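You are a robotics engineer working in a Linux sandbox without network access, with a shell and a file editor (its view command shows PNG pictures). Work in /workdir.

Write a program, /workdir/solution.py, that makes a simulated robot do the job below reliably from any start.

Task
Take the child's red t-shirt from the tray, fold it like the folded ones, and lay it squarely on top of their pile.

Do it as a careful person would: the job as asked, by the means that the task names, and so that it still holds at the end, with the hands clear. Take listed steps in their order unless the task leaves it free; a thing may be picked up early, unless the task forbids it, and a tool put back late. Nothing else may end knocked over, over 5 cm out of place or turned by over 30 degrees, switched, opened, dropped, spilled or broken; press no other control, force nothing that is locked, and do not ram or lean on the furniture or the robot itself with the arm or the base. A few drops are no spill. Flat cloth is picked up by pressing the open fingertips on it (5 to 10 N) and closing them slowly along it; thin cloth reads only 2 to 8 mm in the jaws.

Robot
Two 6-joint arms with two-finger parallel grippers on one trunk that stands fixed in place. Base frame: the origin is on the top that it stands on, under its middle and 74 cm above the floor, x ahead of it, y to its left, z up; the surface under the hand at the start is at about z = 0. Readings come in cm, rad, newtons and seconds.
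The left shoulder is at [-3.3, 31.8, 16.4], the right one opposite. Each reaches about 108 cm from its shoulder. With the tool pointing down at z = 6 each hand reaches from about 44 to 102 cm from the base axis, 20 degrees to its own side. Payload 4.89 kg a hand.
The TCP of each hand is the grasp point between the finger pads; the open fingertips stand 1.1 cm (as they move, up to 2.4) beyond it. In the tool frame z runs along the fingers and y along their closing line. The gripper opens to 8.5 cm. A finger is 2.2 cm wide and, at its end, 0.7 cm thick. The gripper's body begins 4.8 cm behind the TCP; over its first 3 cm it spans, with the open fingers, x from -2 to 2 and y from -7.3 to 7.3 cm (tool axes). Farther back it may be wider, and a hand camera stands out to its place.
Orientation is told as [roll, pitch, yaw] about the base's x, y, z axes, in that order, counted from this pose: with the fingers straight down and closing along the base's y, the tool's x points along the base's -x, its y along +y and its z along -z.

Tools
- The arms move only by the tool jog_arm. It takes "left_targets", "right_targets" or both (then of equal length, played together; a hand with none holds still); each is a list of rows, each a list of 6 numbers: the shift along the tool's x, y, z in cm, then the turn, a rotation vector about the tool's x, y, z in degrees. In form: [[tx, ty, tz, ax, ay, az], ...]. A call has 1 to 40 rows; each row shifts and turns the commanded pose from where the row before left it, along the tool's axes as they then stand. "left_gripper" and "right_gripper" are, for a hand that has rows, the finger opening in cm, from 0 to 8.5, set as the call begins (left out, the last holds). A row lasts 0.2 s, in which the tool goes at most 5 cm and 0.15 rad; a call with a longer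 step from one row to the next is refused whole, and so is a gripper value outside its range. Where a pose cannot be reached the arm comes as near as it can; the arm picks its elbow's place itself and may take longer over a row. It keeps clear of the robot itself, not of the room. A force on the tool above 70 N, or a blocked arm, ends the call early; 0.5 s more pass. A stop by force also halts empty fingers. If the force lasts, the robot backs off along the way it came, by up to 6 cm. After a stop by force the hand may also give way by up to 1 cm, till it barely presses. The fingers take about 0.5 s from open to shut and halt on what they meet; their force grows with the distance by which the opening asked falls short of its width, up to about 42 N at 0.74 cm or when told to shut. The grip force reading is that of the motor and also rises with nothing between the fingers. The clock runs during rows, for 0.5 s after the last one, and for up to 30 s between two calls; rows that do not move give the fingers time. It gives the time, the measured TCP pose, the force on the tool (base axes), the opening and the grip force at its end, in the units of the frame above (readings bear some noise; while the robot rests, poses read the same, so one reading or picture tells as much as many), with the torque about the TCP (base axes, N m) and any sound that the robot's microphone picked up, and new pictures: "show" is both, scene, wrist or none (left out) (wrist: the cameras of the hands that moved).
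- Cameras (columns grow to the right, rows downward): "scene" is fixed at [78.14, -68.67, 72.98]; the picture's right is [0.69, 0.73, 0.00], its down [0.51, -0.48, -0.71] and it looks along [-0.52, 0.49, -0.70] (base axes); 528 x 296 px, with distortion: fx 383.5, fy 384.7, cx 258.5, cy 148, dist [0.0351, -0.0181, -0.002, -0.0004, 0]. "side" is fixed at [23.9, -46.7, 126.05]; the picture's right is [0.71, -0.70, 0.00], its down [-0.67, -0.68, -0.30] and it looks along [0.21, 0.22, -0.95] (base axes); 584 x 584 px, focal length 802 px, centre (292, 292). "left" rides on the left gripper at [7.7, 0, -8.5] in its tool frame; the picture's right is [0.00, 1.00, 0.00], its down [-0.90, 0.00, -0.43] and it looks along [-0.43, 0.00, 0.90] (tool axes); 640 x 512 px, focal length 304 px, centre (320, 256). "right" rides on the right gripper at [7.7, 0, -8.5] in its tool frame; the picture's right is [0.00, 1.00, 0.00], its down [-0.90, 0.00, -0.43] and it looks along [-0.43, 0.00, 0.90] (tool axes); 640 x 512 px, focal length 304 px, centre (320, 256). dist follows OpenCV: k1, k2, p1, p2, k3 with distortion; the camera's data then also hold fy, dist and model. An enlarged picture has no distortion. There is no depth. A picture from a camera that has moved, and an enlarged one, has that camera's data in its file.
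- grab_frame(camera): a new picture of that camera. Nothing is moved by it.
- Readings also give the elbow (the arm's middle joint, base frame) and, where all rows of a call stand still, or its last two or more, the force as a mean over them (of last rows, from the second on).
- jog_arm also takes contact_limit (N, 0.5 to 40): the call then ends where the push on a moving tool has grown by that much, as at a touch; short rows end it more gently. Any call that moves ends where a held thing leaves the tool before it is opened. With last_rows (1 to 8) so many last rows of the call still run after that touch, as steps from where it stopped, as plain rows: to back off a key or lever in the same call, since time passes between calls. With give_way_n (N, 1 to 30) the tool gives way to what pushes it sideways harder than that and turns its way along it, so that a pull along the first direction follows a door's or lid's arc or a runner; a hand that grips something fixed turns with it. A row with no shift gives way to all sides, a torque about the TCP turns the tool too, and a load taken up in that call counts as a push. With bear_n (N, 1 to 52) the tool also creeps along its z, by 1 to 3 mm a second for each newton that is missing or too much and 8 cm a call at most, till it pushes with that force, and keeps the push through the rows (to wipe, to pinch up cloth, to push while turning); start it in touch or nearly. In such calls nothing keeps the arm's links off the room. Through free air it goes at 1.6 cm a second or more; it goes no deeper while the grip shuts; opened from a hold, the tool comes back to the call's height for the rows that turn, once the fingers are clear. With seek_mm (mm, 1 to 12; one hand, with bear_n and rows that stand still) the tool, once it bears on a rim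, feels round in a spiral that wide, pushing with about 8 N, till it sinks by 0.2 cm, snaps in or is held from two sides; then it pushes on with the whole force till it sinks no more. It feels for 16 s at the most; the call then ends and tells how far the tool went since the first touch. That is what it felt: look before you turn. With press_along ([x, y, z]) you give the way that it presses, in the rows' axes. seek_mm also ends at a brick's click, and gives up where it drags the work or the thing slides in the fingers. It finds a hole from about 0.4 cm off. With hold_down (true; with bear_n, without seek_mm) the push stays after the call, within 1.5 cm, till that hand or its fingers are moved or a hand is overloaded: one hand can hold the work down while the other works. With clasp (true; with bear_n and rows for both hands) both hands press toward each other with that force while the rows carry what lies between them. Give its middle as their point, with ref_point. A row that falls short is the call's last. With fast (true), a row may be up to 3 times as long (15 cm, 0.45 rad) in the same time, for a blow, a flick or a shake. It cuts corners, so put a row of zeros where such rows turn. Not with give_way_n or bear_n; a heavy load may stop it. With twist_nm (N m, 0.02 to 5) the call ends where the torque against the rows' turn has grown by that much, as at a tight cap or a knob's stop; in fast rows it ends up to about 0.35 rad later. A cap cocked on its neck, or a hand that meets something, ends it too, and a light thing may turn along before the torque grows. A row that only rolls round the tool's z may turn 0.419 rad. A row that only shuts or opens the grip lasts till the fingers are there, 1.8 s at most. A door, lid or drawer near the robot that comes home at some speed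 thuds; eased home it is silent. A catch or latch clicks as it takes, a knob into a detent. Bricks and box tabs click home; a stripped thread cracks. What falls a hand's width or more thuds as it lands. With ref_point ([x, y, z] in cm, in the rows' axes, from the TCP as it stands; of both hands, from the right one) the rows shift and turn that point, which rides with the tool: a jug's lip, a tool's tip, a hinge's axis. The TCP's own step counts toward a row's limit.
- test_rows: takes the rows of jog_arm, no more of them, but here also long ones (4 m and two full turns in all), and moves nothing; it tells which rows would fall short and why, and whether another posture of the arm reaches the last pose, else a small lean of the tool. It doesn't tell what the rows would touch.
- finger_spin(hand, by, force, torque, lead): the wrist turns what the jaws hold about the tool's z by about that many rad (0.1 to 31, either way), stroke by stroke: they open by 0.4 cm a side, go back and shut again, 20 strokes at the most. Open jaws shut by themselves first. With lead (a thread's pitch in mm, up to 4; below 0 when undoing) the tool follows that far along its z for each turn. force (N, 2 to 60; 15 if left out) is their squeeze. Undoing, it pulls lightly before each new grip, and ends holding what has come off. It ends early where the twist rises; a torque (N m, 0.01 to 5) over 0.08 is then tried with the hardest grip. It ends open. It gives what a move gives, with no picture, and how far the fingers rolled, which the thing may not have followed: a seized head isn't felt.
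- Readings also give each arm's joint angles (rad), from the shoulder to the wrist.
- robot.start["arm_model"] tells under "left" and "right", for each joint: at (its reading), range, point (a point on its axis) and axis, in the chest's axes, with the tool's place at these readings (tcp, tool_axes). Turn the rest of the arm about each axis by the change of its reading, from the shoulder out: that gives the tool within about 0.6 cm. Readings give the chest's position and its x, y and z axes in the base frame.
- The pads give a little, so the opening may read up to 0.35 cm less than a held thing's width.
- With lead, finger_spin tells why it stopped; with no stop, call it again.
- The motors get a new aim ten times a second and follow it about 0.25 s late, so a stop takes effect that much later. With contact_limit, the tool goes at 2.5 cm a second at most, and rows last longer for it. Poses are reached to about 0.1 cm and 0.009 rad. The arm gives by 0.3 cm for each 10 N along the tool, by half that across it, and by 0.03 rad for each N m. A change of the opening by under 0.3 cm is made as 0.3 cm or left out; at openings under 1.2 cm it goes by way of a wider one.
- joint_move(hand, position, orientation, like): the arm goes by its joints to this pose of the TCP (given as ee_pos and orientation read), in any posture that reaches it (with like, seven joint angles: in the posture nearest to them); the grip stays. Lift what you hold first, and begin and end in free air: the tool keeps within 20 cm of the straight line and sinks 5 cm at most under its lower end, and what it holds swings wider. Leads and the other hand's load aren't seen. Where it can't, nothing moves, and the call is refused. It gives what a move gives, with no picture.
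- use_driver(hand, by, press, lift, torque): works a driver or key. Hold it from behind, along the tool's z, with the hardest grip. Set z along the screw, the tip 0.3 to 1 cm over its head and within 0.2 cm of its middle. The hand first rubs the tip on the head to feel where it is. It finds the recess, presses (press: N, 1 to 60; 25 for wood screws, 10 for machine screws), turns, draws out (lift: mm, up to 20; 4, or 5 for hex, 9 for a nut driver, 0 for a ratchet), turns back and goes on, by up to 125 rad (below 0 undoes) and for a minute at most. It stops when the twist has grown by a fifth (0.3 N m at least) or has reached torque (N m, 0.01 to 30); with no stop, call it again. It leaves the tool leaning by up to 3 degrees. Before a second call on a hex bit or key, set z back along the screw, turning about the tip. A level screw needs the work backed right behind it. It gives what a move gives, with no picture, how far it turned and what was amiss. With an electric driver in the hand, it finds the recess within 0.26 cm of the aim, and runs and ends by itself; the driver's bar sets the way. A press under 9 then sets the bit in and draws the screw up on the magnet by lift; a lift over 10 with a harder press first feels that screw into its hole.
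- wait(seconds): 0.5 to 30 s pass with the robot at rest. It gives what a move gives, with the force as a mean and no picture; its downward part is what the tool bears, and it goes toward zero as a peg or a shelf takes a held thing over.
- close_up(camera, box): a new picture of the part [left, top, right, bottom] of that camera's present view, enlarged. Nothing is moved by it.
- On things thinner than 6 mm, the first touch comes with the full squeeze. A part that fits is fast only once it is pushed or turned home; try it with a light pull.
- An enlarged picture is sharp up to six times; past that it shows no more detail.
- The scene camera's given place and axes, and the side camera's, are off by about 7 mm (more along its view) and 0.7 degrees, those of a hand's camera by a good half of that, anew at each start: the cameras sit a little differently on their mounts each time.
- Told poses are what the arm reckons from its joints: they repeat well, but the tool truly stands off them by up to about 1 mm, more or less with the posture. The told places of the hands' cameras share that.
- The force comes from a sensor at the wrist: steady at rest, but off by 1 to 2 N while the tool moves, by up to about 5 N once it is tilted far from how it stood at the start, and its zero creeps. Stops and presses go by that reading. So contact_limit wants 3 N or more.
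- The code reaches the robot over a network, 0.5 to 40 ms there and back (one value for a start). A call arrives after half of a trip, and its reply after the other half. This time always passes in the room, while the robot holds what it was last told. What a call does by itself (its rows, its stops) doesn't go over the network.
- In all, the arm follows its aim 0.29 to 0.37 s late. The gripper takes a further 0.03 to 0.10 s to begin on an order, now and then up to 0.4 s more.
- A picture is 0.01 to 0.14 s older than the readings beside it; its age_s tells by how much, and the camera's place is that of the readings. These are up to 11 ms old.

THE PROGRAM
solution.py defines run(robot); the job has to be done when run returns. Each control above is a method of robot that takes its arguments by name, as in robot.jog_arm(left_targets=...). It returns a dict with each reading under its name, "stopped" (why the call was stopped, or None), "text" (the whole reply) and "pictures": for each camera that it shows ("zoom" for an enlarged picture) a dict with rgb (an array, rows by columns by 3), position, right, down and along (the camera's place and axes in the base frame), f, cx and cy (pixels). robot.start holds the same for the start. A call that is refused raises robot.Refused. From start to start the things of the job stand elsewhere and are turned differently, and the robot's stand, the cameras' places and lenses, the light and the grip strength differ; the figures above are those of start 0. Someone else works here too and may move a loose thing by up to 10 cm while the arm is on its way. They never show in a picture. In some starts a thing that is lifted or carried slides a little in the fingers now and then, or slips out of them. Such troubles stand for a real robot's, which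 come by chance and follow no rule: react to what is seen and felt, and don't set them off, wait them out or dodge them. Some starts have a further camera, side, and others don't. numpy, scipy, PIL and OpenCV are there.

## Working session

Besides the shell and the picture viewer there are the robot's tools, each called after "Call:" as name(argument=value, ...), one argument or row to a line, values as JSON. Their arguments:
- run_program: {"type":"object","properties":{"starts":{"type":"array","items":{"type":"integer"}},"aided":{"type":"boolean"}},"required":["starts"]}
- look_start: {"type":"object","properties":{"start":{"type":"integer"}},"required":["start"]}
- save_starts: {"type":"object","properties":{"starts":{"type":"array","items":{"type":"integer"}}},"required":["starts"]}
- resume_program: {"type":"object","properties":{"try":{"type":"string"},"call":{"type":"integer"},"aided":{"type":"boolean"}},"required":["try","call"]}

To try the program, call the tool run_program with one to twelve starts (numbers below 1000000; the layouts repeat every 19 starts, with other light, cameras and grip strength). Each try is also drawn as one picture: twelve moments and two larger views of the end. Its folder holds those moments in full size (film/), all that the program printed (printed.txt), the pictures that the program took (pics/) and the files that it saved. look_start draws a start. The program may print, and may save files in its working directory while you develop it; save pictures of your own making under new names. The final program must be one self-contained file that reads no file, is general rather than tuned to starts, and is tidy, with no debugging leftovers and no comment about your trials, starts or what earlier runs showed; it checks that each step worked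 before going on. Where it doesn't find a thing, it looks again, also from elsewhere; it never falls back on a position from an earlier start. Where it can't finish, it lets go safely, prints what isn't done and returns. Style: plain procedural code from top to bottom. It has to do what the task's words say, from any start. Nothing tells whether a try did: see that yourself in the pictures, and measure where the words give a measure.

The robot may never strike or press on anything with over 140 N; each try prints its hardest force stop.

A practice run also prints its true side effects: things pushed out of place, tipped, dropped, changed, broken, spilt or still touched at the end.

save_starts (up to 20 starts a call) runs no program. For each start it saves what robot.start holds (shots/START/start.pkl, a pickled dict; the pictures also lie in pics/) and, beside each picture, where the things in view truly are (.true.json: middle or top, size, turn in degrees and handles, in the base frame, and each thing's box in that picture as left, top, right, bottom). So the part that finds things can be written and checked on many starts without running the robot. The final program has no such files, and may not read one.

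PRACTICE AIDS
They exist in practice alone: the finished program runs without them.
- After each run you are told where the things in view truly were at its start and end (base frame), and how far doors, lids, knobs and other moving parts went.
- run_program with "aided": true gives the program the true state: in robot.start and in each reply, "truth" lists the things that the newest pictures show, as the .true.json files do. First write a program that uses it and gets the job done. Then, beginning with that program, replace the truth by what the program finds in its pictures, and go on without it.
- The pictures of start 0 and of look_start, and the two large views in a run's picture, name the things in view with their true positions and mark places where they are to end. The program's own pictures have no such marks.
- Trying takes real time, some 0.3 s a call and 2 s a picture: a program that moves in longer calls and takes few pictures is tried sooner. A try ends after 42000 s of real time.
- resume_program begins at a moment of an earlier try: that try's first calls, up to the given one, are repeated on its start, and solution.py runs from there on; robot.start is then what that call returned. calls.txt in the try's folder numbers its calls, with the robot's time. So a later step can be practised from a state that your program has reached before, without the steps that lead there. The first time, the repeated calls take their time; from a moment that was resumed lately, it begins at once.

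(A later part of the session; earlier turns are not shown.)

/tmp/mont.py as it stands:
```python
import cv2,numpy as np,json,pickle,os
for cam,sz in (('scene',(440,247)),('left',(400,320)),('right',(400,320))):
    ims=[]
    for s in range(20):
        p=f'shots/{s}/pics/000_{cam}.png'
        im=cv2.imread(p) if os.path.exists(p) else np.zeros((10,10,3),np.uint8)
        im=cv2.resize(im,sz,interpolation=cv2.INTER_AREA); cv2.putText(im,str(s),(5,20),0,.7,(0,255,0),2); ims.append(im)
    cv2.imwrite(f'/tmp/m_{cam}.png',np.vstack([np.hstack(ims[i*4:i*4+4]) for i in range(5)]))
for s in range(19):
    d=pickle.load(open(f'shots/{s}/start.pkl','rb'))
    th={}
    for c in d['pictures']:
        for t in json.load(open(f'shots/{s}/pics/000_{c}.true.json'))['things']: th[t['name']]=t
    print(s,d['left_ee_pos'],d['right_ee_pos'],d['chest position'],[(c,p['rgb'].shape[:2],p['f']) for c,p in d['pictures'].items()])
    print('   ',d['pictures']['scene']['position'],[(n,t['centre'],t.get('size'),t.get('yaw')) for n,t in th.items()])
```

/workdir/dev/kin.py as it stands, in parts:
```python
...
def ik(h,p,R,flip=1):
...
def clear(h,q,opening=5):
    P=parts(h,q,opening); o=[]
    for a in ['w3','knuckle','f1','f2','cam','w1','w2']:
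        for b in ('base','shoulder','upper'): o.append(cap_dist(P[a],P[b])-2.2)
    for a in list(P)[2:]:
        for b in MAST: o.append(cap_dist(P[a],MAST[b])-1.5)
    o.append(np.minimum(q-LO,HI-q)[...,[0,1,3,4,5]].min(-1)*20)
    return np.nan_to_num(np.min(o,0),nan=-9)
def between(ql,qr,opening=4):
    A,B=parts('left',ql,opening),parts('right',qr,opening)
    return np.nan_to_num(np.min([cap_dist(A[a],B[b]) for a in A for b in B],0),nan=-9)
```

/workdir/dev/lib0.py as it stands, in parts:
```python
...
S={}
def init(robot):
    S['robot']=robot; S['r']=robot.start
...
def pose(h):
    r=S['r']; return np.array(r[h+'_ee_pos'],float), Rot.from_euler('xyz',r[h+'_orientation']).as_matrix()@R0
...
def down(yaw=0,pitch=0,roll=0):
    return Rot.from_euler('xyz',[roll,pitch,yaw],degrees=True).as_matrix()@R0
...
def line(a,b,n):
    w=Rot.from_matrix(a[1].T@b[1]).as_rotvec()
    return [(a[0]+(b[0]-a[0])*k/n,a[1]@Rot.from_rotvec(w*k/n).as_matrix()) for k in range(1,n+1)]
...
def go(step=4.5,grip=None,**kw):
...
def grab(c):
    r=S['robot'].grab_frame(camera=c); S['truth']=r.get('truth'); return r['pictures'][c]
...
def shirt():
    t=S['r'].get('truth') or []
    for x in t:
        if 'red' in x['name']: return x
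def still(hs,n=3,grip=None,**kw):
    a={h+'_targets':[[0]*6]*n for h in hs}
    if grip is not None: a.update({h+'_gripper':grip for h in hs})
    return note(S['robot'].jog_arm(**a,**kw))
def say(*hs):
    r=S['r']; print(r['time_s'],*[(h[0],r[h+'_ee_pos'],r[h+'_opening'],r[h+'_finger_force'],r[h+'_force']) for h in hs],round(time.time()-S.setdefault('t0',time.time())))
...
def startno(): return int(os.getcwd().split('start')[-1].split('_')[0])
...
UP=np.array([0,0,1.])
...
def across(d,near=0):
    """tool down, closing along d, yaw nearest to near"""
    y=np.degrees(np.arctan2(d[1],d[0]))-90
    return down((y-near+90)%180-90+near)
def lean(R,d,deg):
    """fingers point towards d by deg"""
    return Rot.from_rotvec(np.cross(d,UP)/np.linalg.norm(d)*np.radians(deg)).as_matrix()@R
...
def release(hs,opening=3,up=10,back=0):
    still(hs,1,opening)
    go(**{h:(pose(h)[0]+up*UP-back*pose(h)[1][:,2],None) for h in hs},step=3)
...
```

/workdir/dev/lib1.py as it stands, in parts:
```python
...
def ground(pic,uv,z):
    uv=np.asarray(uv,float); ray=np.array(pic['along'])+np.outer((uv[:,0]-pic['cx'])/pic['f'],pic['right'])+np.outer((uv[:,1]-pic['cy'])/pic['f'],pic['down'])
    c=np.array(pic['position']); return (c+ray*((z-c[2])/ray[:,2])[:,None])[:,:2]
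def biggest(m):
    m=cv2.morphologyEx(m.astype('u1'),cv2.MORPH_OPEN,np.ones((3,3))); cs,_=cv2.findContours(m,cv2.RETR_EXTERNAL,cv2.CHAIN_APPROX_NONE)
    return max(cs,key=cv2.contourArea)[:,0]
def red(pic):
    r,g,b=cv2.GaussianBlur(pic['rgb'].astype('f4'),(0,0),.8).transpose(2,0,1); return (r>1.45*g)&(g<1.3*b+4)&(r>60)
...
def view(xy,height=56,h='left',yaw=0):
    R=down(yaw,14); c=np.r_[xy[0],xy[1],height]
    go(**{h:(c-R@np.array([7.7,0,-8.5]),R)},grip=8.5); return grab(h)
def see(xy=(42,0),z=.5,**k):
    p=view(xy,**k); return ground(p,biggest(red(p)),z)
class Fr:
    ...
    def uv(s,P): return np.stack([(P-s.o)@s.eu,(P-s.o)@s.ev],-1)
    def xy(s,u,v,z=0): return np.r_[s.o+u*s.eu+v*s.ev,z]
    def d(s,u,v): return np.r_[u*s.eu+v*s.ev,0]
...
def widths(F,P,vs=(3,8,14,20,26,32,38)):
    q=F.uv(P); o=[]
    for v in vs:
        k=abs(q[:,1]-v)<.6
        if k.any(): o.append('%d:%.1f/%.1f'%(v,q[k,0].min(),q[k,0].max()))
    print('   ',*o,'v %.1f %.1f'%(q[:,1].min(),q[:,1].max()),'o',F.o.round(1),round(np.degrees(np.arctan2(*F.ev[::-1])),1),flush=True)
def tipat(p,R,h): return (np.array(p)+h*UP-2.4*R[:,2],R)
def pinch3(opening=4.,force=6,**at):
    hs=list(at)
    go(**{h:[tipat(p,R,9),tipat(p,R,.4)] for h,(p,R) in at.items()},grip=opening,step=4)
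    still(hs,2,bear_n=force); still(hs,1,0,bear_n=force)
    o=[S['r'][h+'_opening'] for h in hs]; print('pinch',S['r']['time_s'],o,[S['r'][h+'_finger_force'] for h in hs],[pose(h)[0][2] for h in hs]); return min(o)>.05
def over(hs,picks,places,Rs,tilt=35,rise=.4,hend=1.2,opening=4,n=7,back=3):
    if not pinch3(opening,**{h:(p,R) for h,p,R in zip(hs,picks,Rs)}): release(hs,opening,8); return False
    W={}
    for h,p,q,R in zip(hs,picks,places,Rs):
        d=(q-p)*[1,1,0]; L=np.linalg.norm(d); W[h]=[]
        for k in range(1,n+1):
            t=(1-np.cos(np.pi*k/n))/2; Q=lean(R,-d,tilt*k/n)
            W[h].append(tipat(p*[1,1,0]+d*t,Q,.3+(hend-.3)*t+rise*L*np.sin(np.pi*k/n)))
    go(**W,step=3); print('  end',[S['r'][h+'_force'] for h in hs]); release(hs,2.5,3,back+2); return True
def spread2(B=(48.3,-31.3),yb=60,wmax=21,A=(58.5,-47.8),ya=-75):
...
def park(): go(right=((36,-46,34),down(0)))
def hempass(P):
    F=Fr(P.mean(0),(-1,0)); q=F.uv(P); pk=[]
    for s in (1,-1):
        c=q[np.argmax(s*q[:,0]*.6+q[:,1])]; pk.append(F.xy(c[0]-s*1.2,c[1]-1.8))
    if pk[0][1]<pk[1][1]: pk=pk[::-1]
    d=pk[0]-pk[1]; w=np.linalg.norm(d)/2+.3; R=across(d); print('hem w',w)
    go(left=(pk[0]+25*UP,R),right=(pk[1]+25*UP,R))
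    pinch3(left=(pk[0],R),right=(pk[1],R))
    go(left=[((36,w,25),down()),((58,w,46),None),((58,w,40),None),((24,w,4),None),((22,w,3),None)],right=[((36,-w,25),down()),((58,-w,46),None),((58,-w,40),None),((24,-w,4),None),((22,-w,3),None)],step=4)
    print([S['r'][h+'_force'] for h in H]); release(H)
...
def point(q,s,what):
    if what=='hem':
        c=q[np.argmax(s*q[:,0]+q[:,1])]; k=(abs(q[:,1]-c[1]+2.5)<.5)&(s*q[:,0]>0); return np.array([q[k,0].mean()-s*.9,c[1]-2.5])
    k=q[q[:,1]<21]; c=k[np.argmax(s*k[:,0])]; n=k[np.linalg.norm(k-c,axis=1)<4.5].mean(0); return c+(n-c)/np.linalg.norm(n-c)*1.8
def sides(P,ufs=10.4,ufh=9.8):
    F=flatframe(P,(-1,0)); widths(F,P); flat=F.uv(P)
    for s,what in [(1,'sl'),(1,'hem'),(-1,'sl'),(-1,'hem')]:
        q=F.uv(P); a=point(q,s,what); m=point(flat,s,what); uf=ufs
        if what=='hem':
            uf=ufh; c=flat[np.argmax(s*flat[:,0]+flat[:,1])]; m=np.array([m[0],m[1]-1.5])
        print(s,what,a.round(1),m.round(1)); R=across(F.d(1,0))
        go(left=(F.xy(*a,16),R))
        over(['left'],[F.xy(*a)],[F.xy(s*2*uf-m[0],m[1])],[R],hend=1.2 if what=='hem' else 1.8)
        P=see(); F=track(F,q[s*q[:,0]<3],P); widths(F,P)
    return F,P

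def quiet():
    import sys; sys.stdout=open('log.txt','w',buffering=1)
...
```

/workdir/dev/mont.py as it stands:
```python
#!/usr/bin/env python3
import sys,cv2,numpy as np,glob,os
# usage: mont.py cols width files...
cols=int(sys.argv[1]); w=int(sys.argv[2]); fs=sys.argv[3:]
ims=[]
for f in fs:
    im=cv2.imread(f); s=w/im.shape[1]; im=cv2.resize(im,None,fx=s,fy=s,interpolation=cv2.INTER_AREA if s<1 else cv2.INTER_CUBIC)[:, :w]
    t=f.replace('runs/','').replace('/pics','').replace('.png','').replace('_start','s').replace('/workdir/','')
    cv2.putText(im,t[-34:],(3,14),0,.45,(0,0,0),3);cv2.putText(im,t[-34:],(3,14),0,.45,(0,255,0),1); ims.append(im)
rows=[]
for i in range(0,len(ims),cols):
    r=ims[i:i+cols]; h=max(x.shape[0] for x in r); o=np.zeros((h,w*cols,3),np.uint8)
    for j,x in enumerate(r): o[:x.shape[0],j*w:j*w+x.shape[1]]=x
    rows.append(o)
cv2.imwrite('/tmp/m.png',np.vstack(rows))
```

View /tmp/m.png

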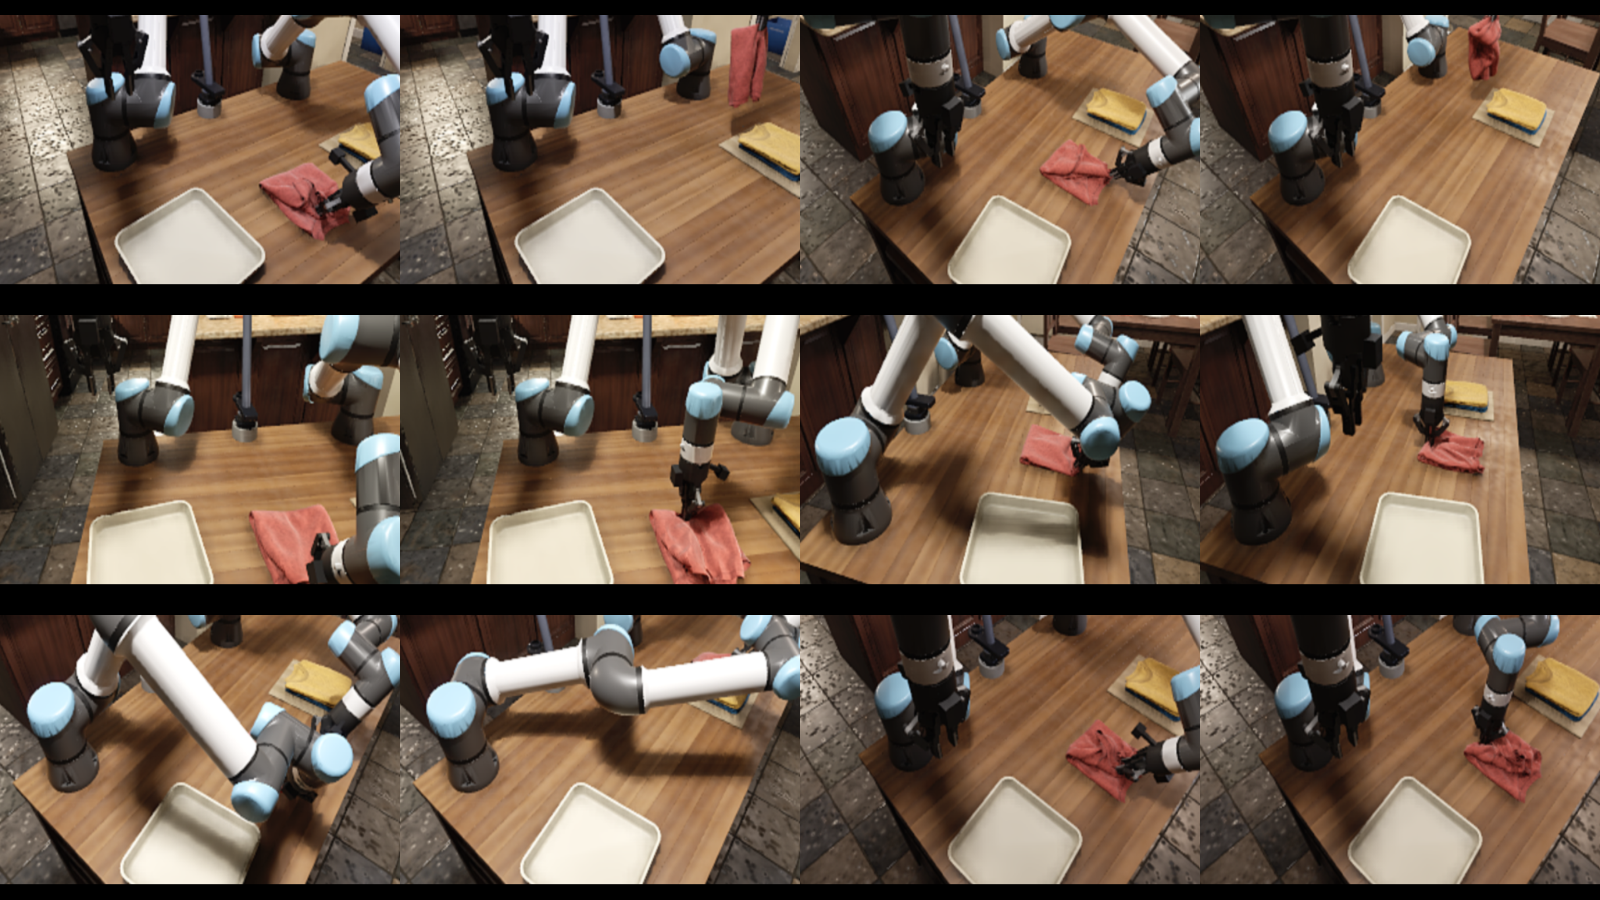

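```bash
cd /workdir
python - <<'EOF'
s=open('dev/lib1.py').read()
s=s.replace("def over(hs,picks,places,Rs,tilt=35,rise=.4,hend=1.2,opening=4,n=7,back=3):","def over(hs,picks,places,Rs,tilt=35,rise=.4,hend=1.2,opening=4,n=7,back=3,adapt=False):")
s=s.replace("        d=(q-p)*[1,1,0]; L=np.linalg.norm(d); W[h]=[]\n        for k in range(1,n+1):\n            t=(1-np.cos(np.pi*k/n))/2; Q=lean(R,-d,tilt*k/n)\n            W[h].append(tipat","        d=(q-p)*[1,1,0]; L=np.linalg.norm(d); W[h]=[]\n        if adapt: d=d/L*(L+2*(1.8-6.5*min(S['r'][h+'_opening'],.5)))\n        for k in range(1,n+1):\n            t=(1-np.cos(np.pi*k/n))/2; Q=lean(R,-d,tilt*k/n)\n            W[h].append(tipat")
s=s.replace("a=point(q,s,what); m=point(flat,s,what); uf=ufs\n","a=point(q,s,what); m=point(flat,s,what); uf=ufs+(.7 if s<0 else 0)\n")
s=s.replace("hend=1.2 if what=='hem' else 1.8)\n        P=see(); F=track","hend=1.2 if what=='hem' else 1.8,adapt=what!='hem')\n        P=see(); F=track")
s=s.replace("go(left=[((36,w,25),down()),((58,w,46),None),((58,w,40),None),((24,w,4),None),((22,w,3),None)],right=[((36,-w,25),down()),((58,-w,46),None),((58,-w,40),None),((24,-w,4),None),((22,-w,3),None)],step=4)",
 "go(**{h:[((x,k*w-2.5,z),down()) for x,z in ((36,25),(58,46),(58,40),(24,4),(22,3))] for h,k in (('left',1),('right',-1))},step=4)")
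s+='''
def rect(P,ev):
    """frame at the middle of the far (ev) edge of a bundle"""
    c,wh,a=cv2.minAreaRect(P.astype('f4')); b=np.degrees(np.arctan2(ev[1],ev[0])); a=np.radians((a-b+45)%90-45+b); F=Fr(c,(np.cos(a),np.sin(a))); q=F.uv(P)
    vb=q[(abs(q[:,0])<3)&(q[:,1]>0),1].mean(); u=q[(q[:,1]>vb-8)&(q[:,1]<vb-2),0]
    return Fr(F.xy((u.min()+u.max())/2,vb)[:2],F.ev)
def slide(G,o,ev,force=4):
    T=Fr(o,ev); R=across(G.d(1,0)); p=G.xy(0,-10); q=T.xy(0,-10)
    turn=np.arctan2(np.cross(G.d(0,1),T.d(0,1))[2],G.ev@T.ev)
    go(left=[tipat(p,R,12),tipat(p,R,1.8)],grip=8.3); still(['left'],3,bear_n=force); z=pose('left')[0][2]
    go(left=(q+z*UP,Rot.from_rotvec(UP*turn).as_matrix()@R),step=2.5,bear_n=force); say('left')
    go(left=(pose('left')[0]+10*UP,None))
def result(c,e):
    pic=view(c[:2],45); G=Fr((c-e*11.45)[:2],e[:2]); widths(G,ground(pic,biggest(red(pic)),6),(3,7,11,15,19)); print(shirt()); say()
def haul(G,c,e,op,inset,lift,tl=30,beyond=3):
    R=across(G.d(0,1),-60); Q=across(e,-60); p=G.xy(0,-inset,.8); end=c+e*(11.3-beyond)
    go(left=(p+20*UP,R)); pinch3(op,left=(p,R)); front=(c-e*12)*[1,1,0]
    go(left=[tipat(p*[1,1,0]+e,R,lift*.7),tipat(front,Q,lift)],step=2); grab('right')
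    go(left=[tipat(c+e*2,lean(Q,-e,tl/2),min(lift-5,4.5)),tipat(end,lean(Q,-e,tl),2)],step=2); grab('right'); print('  end',S['r']['left_force'])
    release(['left'],3,2,5); result(c,e)
def hang(G,c,e,op,inset,tl,force=6,beyond=3.5,long=20):
    R=across(G.d(0,1),-60); Q=across(e,-60); p=G.xy(0,-inset,.8); end=c+e*(11.3-beyond); t=-G.d(0,1)
    go(left=(p+20*UP,R)); pinch3(op,force,left=(p,R))
    go(left=[tipat(p+t*5,R,8),tipat(p+t*12,R,16),tipat(p+t*15,R,long+2),tipat(p+t*15,R,29),tipat(end-e*long,Q,24)],step=2.5); grab('right')
    go(left=[tipat(end-e*(long-1.5),Q,long),tipat(end-e*3,lean(Q,-e,tl/2),4.5),tipat(end,lean(Q,-e,tl),2)],step=2.5); grab('right'); print('  end',S['r']['left_force'])
    release(['left'],3.5,3,4); result(c,e)
'''
open('dev/lib1.py','w').write(s)
EOF
cat > solution.py <<'EOF'
import sys; sys.path.insert(0,'/workdir/dev')
from lib1 import *
def run(robot):
    init(robot); V=(startno()//19)%6; quiet(); say()
    Bt=np.array([54.5,-38.9])+Rot.from_euler('z',-16,degrees=True).apply([44.2-49.9,-29.8+38.3,0])[:2]
    spread2(B=Bt); park(); P=see((38,0)); hempass(P); park(); P=see(); say()
    F,P=sides(P,8.5 if V==3 else 9.0,9.0 if V==3 else 9.4); print(shirt())
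    q=F.uv(P); vh=q[(abs(q[:,0])<2)&(q[:,1]>20),1].mean(); v0=q[(abs(q[:,0])<2)&(q[:,1]<20),1].mean()
    c,e=np.array([51.5,35,5]),np.array([np.cos(.052),np.sin(.052),0])
    if V in (1,2):
        R=across(F.d(0,1),60),across(F.d(0,1),-60); s=np.sign(F.eu[1]); Rs=[lean(R[0],-s*F.d(1,0),22),lean(R[1],s*F.d(1,0),22)]
        a=3.; vf=23.3; pk=[F.xy(s*7,a),F.xy(-s*7,a)]; go(left=(pk[0]+[0,8,22],Rs[0]),right=(pk[1]+[0,-8,22],Rs[1]))
        over(H,pk,[F.xy(s*7,2*vf-a),F.xy(-s*7,2*vf-a)],Rs,hend=2.0,tilt=20,n=9); go(left=(pose('left')[0]+[5,5,12],None),right=(pose('right')[0]+[5,-5,12],None)); park()
    else:
        R=across(F.d(0,1),-60); a,vf=(v0+2.5,23.) if V in (0,5) else (vh-2.3,22.8)
        go(left=(F.xy(0,a,22),R)); over(['left'],[F.xy(0,a)],[F.xy(0,2*vf-a)],[R],hend=2.4,opening=6.5,rise=.42,n=9)
    P=see(z=1); G=rect(P,(1,0) if V in (0,1,2,5) else (-1,0)); widths(G,P,(-19,-15,-11,-7,-3)); print(shirt())
    Rc=lean(down(90),(0,1,0),50); go(right=((36,-22,26),Rc))
    if V<3:
        o=(c-e*19)[:2]+[4,0]*np.array([0,0]); slide(G,o+[0,-3],e[:2]); P=see((32,25),z=1); G=rect(P,(1,0)); widths(G,P,(-19,-15,-11,-7,-3))
        go(right=((38,0,24),Rc))
        haul(G,c,e,*[(6,2,9),(8,3,11),(5,1.5,7.5)][V])
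    else:
        hang(G,c,e,8.3,3.2,*[(0,6),(20,9),(20,6)][V-3])
EOF
python - <<'EOF'
import sys; sys.path.insert(0,'/workdir/dev')
from kin import *; from lib0 import *
Rc=lean(down(90),np.array((0,1,0)),50); print(Rc.round(2))
for p in ((36,-22,26),(38,0,24)):
    qr=ik('right',np.array(p),Rc); print(qr.round(2),clear('right',qr))
    for l in ((32,32,3),(40,-2,3),(55,-2,30),(60,35,8),(40,35,30),(31,-2,4)):
        print(l,between(ik('left',np.array(l),down(-90)),qr).round(1),end=' ')
    print()
EOF
```

```text
[[-0.   -1.    0.  ]
 [-0.64  0.    0.77]
 [-0.77  0.   -0.64]]
[-0.41 -0.5  -0.    2.27  1.32  0.79 -2.17] 10.339963581774382
(32, 32, 3) 32.7 (40, -2, 3) 14.4 (55, -2, 30) 22.6 (60, 35, 8) 42.2 (40, 35, 30) 30.6 (31, -2, 4) 14.5 
[ 0.29 -0.1  -0.    2.28  2.51  0.75 -1.14] 11.661756017261737
(32, 32, 3) 26.6 (40, -2, 3) -4.3 (55, -2, 30) 8.9 (60, 35, 8) 29.8 (40, 35, 30) 32.3 (31, -2, 4) -1.5 
```

```bash
cd /workdir && python - <<'EOF'
import sys; sys.path.insert(0,'/workdir/dev')
from kin import *; from lib0 import *
Rc=lean(down(-90),np.array((0,1,0)),70); print(Rc.round(2))
for p in ((44,-20,26),(44,0,22)):
    qr=ik('right',np.array(p),Rc); print(qr.round(2),clear('right',qr))
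    for l in ((32,32,3),(40,-2,3),(55,-2,30),(60,35,8),(40,35,30),(31,-2,4)):
        print(l,between(ik('left',np.array(l),down(-90)),qr).round(1),end=' ')
    print()
a=(np.array((36,-46,34.)),down(0)); b=(np.array((44,-20,26.)),Rc)
print([ (clear('right',ik('right',p,R)).round(1), ik('right',p,R)[5:].round(2)) for p,R in line(a,b,6)])
EOF
sed -i 's/Rc=lean(down(90),(0,1,0),50); go(right=((36,-22,26),Rc))/Rc=lean(down(-90),np.array((0,1,0)),70); go(right=((44,-20,26),Rc))/; s/go(right=((38,0,24),Rc))/go(right=((44,0,22),Rc))/' solution.py
```

```text
[[-0.    1.    0.  ]
 [ 0.34  0.    0.94]
 [ 0.94  0.   -0.34]]
[-0.38 -0.16 -0.    2.18  1.23  0.51  0.71] 13.67534118420667
(32, 32, 3) 38.4 (40, -2, 3) 12.2 (55, -2, 30) 16.8 (60, 35, 8) 42.6 (40, 35, 30) 37.9 (31, -2, 4) 15.3 
[0.15 0.19 0.   2.32 2.9  0.38 1.99] 10.854740896925703
(32, 32, 3) 27.7 (40, -2, 3) -3.5 (55, -2, 30) 5.3 (60, 35, 8) 29.2 (40, 35, 30) 33.0 (31, -2, 4) 4.4 
[(np.float64(12.9), array([ 1.49, -0.29])), (np.float64(16.3), array([ 1.34, -0.05])), (np.float64(18.8), array([1.17, 0.15])), (np.float64(18.3), array([0.97, 0.32])), (np.float64(16.4), array([0.75, 0.49])), (np.float64(13.7), array([0.51, 0.71]))]
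```

Call:
run_program(
  starts=[237,256,275,294,313,332],
  aided=true,
)

```text
start 237: the program ran to its end; ended at 169 s after 86 calls; force stops 0; side effects: none; picture: runs/013_start237/film.png
truly, at the start (base frame, cm): small red t-shirt middle [50.2, -37.6, 3.9], its own corners (two of the hem, then the upper outer ends) [[54.7, -36.5, 0.7], [50.5, -36.3, 0.5], [44.7, -31.0, 0.5], [53.4, -47.5, 0.5]], the middle of its top edge [45.0, -39.7, 1.1], 20% lying open; wash tray middle [49.9, -38.3, 1.6], turned 97.0 degrees
truly, at the end (base frame, cm): small red t-shirt middle [52.5, 36.1, 6.5], its own corners (two of the hem, then the upper outer ends) [[43.3, 30.8, 6.5], [45.1, 38.2, 6.7], [55.0, 36.6, 7.4], [50.0, 35.5, 5.5]], the middle of its top edge [45.6, 37.9, 7.4], 26% lying open; folded t-shirt middle [53.3, 35.0, 3.9], turned 91.0 degrees; folded t-shirt middle [51.4, 35.7, 1.8], turned 91.0 degrees; linen board middle [51.6, 35.5, 0.4], turned 92.0 degrees; wash tray middle [49.9, -38.3, 1.6], turned 97.0 degrees

start 256: the program ran to its end; ended at 176 s after 88 calls; force stops 0; side effects: none; picture: runs/013_start256/film.png
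truly, at the start (base frame, cm): small red t-shirt middle [50.2, -37.6, 3.9], its own corners (two of the hem, then the upper outer ends) [[54.7, -36.5, 0.7], [50.5, -36.3, 0.5], [44.7, -31.0, 0.5], [53.4, -47.5, 0.5]], the middle of its top edge [45.0, -39.7, 1.1], 20% lying open; wash tray middle [49.9, -38.3, 1.6], turned 97.0 degrees
truly, at the end (base frame, cm): small red t-shirt middle [51.6, 34.2, 6.5], its own corners (two of the hem, then the upper outer ends) [[44.8, 28.5, 7.2], [44.5, 35.8, 6.0], [48.2, 37.9, 7.0], [55.6, 27.1, 6.5]], the middle of its top edge [42.3, 30.8, 5.6], 26% lying open; folded t-shirt middle [51.6, 35.0, 3.9], turned 93.0 degrees; folded t-shirt middle [51.4, 35.7, 1.8], turned 91.0 degrees; linen board middle [51.6, 35.5, 0.4], turned 92.0 degrees; wash tray middle [49.9, -38.3, 1.6], turned 97.0 degrees

start 275: the program ran to its end; ended at 182 s after 88 calls; force stops 0; side effects: none; picture: runs/013_start275/film.png
truly, at the start (base frame, cm): small red t-shirt middle [50.1, -37.6, 3.9], its own corners (two of the hem, then the upper outer ends) [[54.7, -36.5, 0.7], [50.5, -36.3, 0.5], [44.7, -31.0, 0.5], [53.4, -47.5, 0.5]], the middle of its top edge [45.0, -39.7, 1.1], 20% lying open; wash tray middle [49.8, -38.3, 1.6], turned 97.0 degrees
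truly, at the end (base frame, cm): small red t-shirt middle [51.0, 34.8, 4.2], its own corners (two of the hem, then the upper outer ends) [[44.6, 30.6, 1.4], [45.3, 38.1, 1.8], [49.4, 38.6, 3.4], [53.9, 26.3, 4.4]], the middle of its top edge [40.6, 32.4, 1.0], 25% lying open; folded t-shirt middle [65.2, 36.6, 3.9], turned 96.0 degrees; folded t-shirt middle [62.0, 36.6, 1.4], turned 92.0 degrees; linen board middle [51.6, 35.5, 0.4], turned 92.0 degrees; wash tray middle [49.8, -38.3, 1.6], turned 97.0 degrees

start 294: the program ran to its end; ended at 164 s after 79 calls; force stops 0; side effects: none; picture: runs/013_start294/film.png
truly, at the start (base frame, cm): small red t-shirt middle [50.2, -37.6, 3.9], its own corners (two of the hem, then the upper outer ends) [[54.7, -36.5, 0.7], [50.5, -36.3, 0.5], [44.7, -31.0, 0.5], [53.4, -47.5, 0.5]], the middle of its top edge [45.0, -39.7, 1.1], 20% lying open; wash tray middle [49.9, -38.3, 1.6], turned 97.0 degrees
truly, at the end (base frame, cm): small red t-shirt middle [58.6, 35.6, 5.9], its own corners (two of the hem, then the upper outer ends) [[48.0, 31.5, 5.4], [51.4, 36.2, 6.8], [58.1, 31.6, 6.9], [60.5, 33.7, 5.5]], the middle of its top edge [47.3, 35.5, 5.3], 23% lying open; folded t-shirt middle [51.5, 35.0, 3.9], turned 93.0 degrees; wash tray middle [49.9, -38.3, 1.6], turned 97.0 degrees; folded t-shirt middle [51.4, 35.7, 1.8], turned 91.0 degrees; linen board middle [51.6, 35.5, 0.4], turned 92.0 degrees

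start 313: the program ran to its end; ended at 144 s after 79 calls; force stops 0; side effects: none; picture: runs/013_start313/film.png
truly, at the start (base frame, cm): small red t-shirt middle [50.2, -37.6, 3.9], its own corners (two of the hem, then the upper outer ends) [[54.7, -36.5, 0.7], [50.5, -36.3, 0.5], [44.7, -31.0, 0.5], [53.4, -47.5, 0.5]], the middle of its top edge [45.0, -39.7, 1.1], 20% lying open; wash tray middle [49.9, -38.3, 1.6], turned 97.0 degrees
truly, at the end (base frame, cm): small red t-shirt middle [59.0, 34.4, 6.1], its own corners (two of the hem, then the upper outer ends) [[48.5, 32.6, 5.4], [52.9, 38.7, 6.5], [61.0, 35.1, 7.2], [61.8, 31.1, 5.8]], the middle of its top edge [48.4, 34.2, 5.2], 23% lying open; folded t-shirt middle [51.5, 35.0, 3.9], turned 93.0 degrees; wash tray middle [49.9, -38.3, 1.6], turned 97.0 degrees; folded t-shirt middle [51.4, 35.7, 1.8], turned 91.0 degrees; linen board middle [51.6, 35.5, 0.4], turned 92.0 degrees

start 332: the program ran to its end; ended at 165 s after 79 calls; force stops 0; side effects: none; picture: runs/013_start332/film.png
truly, at the start (base frame, cm): small red t-shirt middle [50.2, -37.6, 3.9], its own corners (two of the hem, then the upper outer ends) [[54.7, -36.5, 0.7], [50.5, -36.3, 0.5], [44.7, -31.0, 0.5], [53.4, -47.5, 0.5]], the middle of its top edge [45.0, -39.7, 1.1], 20% lying open; wash tray middle [49.9, -38.3, 1.6], turned 97.0 degrees
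truly, at the end (base frame, cm): small red t-shirt middle [54.3, 35.2, 7.1], its own corners (two of the hem, then the upper outer ends) [[44.1, 31.2, 5.5], [42.8, 40.0, 5.4], [58.8, 39.3, 7.5], [54.0, 31.6, 5.4]], the middle of its top edge [48.3, 34.2, 7.3], 24% lying open; folded t-shirt middle [51.5, 35.0, 3.9], turned 93.0 degrees; wash tray middle [49.9, -38.3, 1.6], turned 97.0 degrees; folded t-shirt middle [51.4, 35.7, 1.8], turned 91.0 degrees; linen board middle [51.6, 35.5, 0.4], turned 92.0 degrees
```

```bash
cd /workdir; F=""; for s in 237 256 275 294 313 332; do L=($(ls runs/013_start$s/pics/*_left.png)); if [ ${#L[@]} -gt 9 ]; then F="$F ${L[6]} ${L[7]} ${L[8]} ${L[9]}"; else F="$F ${L[6]} ${L[7]} - ${L[8]}"; fi; echo "== $s"; grep -v "^{" runs/013_start$s/log.txt | grep -E "pinch|:" | tail -7 | sed 's/np.float64//g'| cut -c1-130; grep -o "'top_z': [0-9.]*" runs/013_start$s/log.txt | tr '\n' ' '; echo; done; python dev/ortho.py 4 5.6 23 $F; cp /tmp/m.png /tmp/m1.png; python dev/mont.py 2 322 $(for s in 237 256 275 294 313 332; do ls runs/013_start$s/pics/*_right.png | tail -2; done); python -c "
import cv2,numpy as np
a=cv2.imread('/tmp/m1.png');b=cv2.imread('/tmp/m.png');b=cv2.resize(b,(b.shape[1],a.shape[0]));cv2.imwrite('/tmp/m.png',np.hstack([a,b]))"
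```

```text
== 237
    3:-9.3/8.3 8:-9.4/9.7 14:-9.4/9.4 20:-9.5/9.3 26:-9.5/9.3 32:-9.5/9.2 38:-9.0/8.8 v 0.2 44.7 o [64.3 -3. ] 178.7
pinch 120.6 [0.31] [5.7] [(2.69)]
    -19:-8.2/9.6 -15:-8.5/9.2 -11:-9.7/9.4 -7:-9.6/9.6 -3:-9.4/9.4 v -21.0 0.1 o [41.5 -2.5] -2.1
short left 5.9 ["left hand out of reach, approached as far as the arm can: row 12 (row 12: the arm would meet the robot's body; sh
    -19:-8.8/-0.1 -15:-10.6/11.1 -11:-11.4/11.2 -7:-11.1/11.2 -3:-9.7/11.1 v -20.1 0.9 o [35.1 10.5] -14.0
pinch 156.5 [0.51] [24.9] [(3.02)]
    3:-9.6/10.2 7:-11.2/10.2 11:-11.6/10.3 15:-11.2/10.2 19:-9.9/9.9 v 2.0 22.2 o [40.1 34.4] 3.0
'top_z': 3.5 'top_z': 6.5 'top_z': 10.5 
== 256
short left 5.4 ["right hand out of reach, approached as far as the arm can: row 22 (row 22: the arm would meet the robot's body; s
short right 6.4 ["right hand out of reach, approached as far as the arm can: row 22 (row 22: the arm would meet the robot's body; 
    -19:-9.0/8.3 -15:-9.2/8.5 -11:-9.3/9.1 -7:-9.3/9.4 -3:-9.4/9.0 v -23.0 0.2 o [39.5 -2. ] 0.9
short left 5.8 ["left hand out of reach, approached as far as the arm can: row 12 (row 12: the arm would meet the robot's body; sh
    -19:-10.3/6.7 -15:-10.4/9.3 -11:-10.4/9.8 -7:-9.9/10.0 -3:-9.2/9.2 v -22.9 0.2 o [35.  20.2] 5.9
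pinch 164.1 [0.81] [7.2] [(3.18)]
    3:-5.6/10.0 7:-6.6/11.4 11:-7.8/11.3 15:-8.1/10.9 19:-8.5/9.3 v -0.8 23.4 o [40.1 34.4] 3.0
'top_z': 4.0 'top_z': 3.9 'top_z': 9.3 
== 275
short left 5.5 ["right hand out of reach, approached as far as the arm can: row 22 (row 22: the arm would meet the robot's body; s
short right 7.0 ["right hand out of reach, approached as far as the arm can: row 22 (row 22: the arm would meet the robot's body; 
    -19:-7.8/8.4 -15:-8.8/9.4 -11:-9.1/10.1 -7:-9.3/9.3 -3:-9.1/9.2 v -23.9 0.1 o [39.6 -3.1] 1.0
short left 6.0 ["left hand out of reach, approached as far as the arm can: row 12 (row 12: the arm would meet the robot's body; sh
    -19:-8.8/6.6 -15:-9.1/8.7 -11:-9.3/9.7 -7:-9.3/9.2 -3:-9.3/9.2 v -23.1 0.6 o [34.9 15.3] 0.1
pinch 170.2 [0.41] [23.0] [(3.08)]
    3:-6.1/7.3 7:-6.7/9.1 11:-7.8/9.9 15:-8.6/8.8 19:-9.1/8.4 v -0.6 20.5 o [40.1 34.4] 3.0
'top_z': 4.3 'top_z': 4.3 'top_z': 8.7 
== 294
    3:-8.0/7.9 8:-7.9/8.5 14:-8.2/8.6 20:-8.2/8.7 26:-8.6/8.8 32:-10.5/9.1 38:-14.8/8.9 v 0.1 43.9 o [63.8 -2.9] 179.0
pinch 103.7 [0.23] [38.2] [(2.63)]
    3:-8.1/7.9 8:-8.1/8.5 14:-8.4/8.6 20:-8.4/8.6 26:-9.0/8.8 32:-9.3/9.1 38:-9.0/8.7 v 0.0 44.0 o [63.7 -2.9] 178.9
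pinch 124.3 [0.36] [39.0] [(2.64)]
    -19:-9.0/7.3 -15:-9.2/8.6 -11:-9.2/8.8 -7:-9.0/8.9 -3:-9.2/9.2 v -22.1 0.1 o [41.8 -2.6] 177.4
pinch 147.3 [1.17] [36.7] [(3.47)]
    7:-7.1/5.5 11:-8.6/8.0 15:-9.0/8.6 19:-9.1/9.3 v 6.9 26.9 o [40.1 34.4] 3.0
'top_z': 4.3 'top_z': 4.7 'top_z': 8.5 
== 313
    3:-8.2/8.0 8:-8.2/9.2 14:-8.4/9.0 20:-8.6/9.0 26:-9.2/9.2 32:-11.2/9.4 38:-14.7/8.8 v 0.0 44.4 o [64.5 -2.3] 179.5
pinch 92.8 [0.25] [38.9] [(2.62)]
    3:-8.0/8.0 8:-8.2/9.2 14:-8.6/9.0 20:-9.1/9.2 26:-9.5/9.3 32:-9.5/9.3 38:-9.4/8.8 v 0.1 44.7 o [64.5 -2.3] 179.6
pinch 107.2 [0.36] [31.8] [(2.62)]
    -19:-8.9/5.3 -15:-9.4/7.4 -11:-9.4/8.1 -7:-9.4/9.2 -3:-9.4/9.4 v -22.9 0.2 o [42.5 -1.8] -176.0
pinch 129.3 [1.3] [38.7] [(3.34)]
    7:4.8/6.5 11:-7.7/8.3 15:-8.4/8.8 19:-8.3/9.3 v 6.5 27.0 o [40.1 34.4] 3.0
'top_z': 4.7 'top_z': 5.1 'top_z': 9.2 
== 332
    3:-9.6/8.3 8:-9.6/9.0 14:-9.5/9.0 20:-9.7/8.9 26:-10.0/9.4 32:-10.5/9.6 38:-11.3/9.0 v 0.1 44.7 o [63.8 -0.7] -177.1
pinch 105.0 [0.36] [41.2] [(2.75)]
    3:-9.7/8.4 8:-9.7/9.0 14:-9.6/9.0 20:-9.7/9.1 26:-9.9/9.4 32:-9.7/9.4 38:-9.0/9.0 v 0.0 43.9 o [63.6 -0.4] -175.1
pinch 125.8 [0.32] [10.4] [(2.75)]
    -19:-6.8/8.5 -15:-8.7/9.9 -11:-9.3/9.6 -7:-9.9/9.8 -3:-9.1/9.6 v -20.9 0.3 o [41.5 -3.1] 0.0
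pinch 148.4 [0.76] [29.1] [(3.33)]
    3:-6.6/10.1 7:-8.0/10.0 11:-9.2/10.1 15:-9.3/9.8 19:-8.2/9.2 v 1.8 22.9 o [40.1 34.4] 3.0
'top_z': 3.8 'top_z': 6.3 'top_z': 11.3 
```

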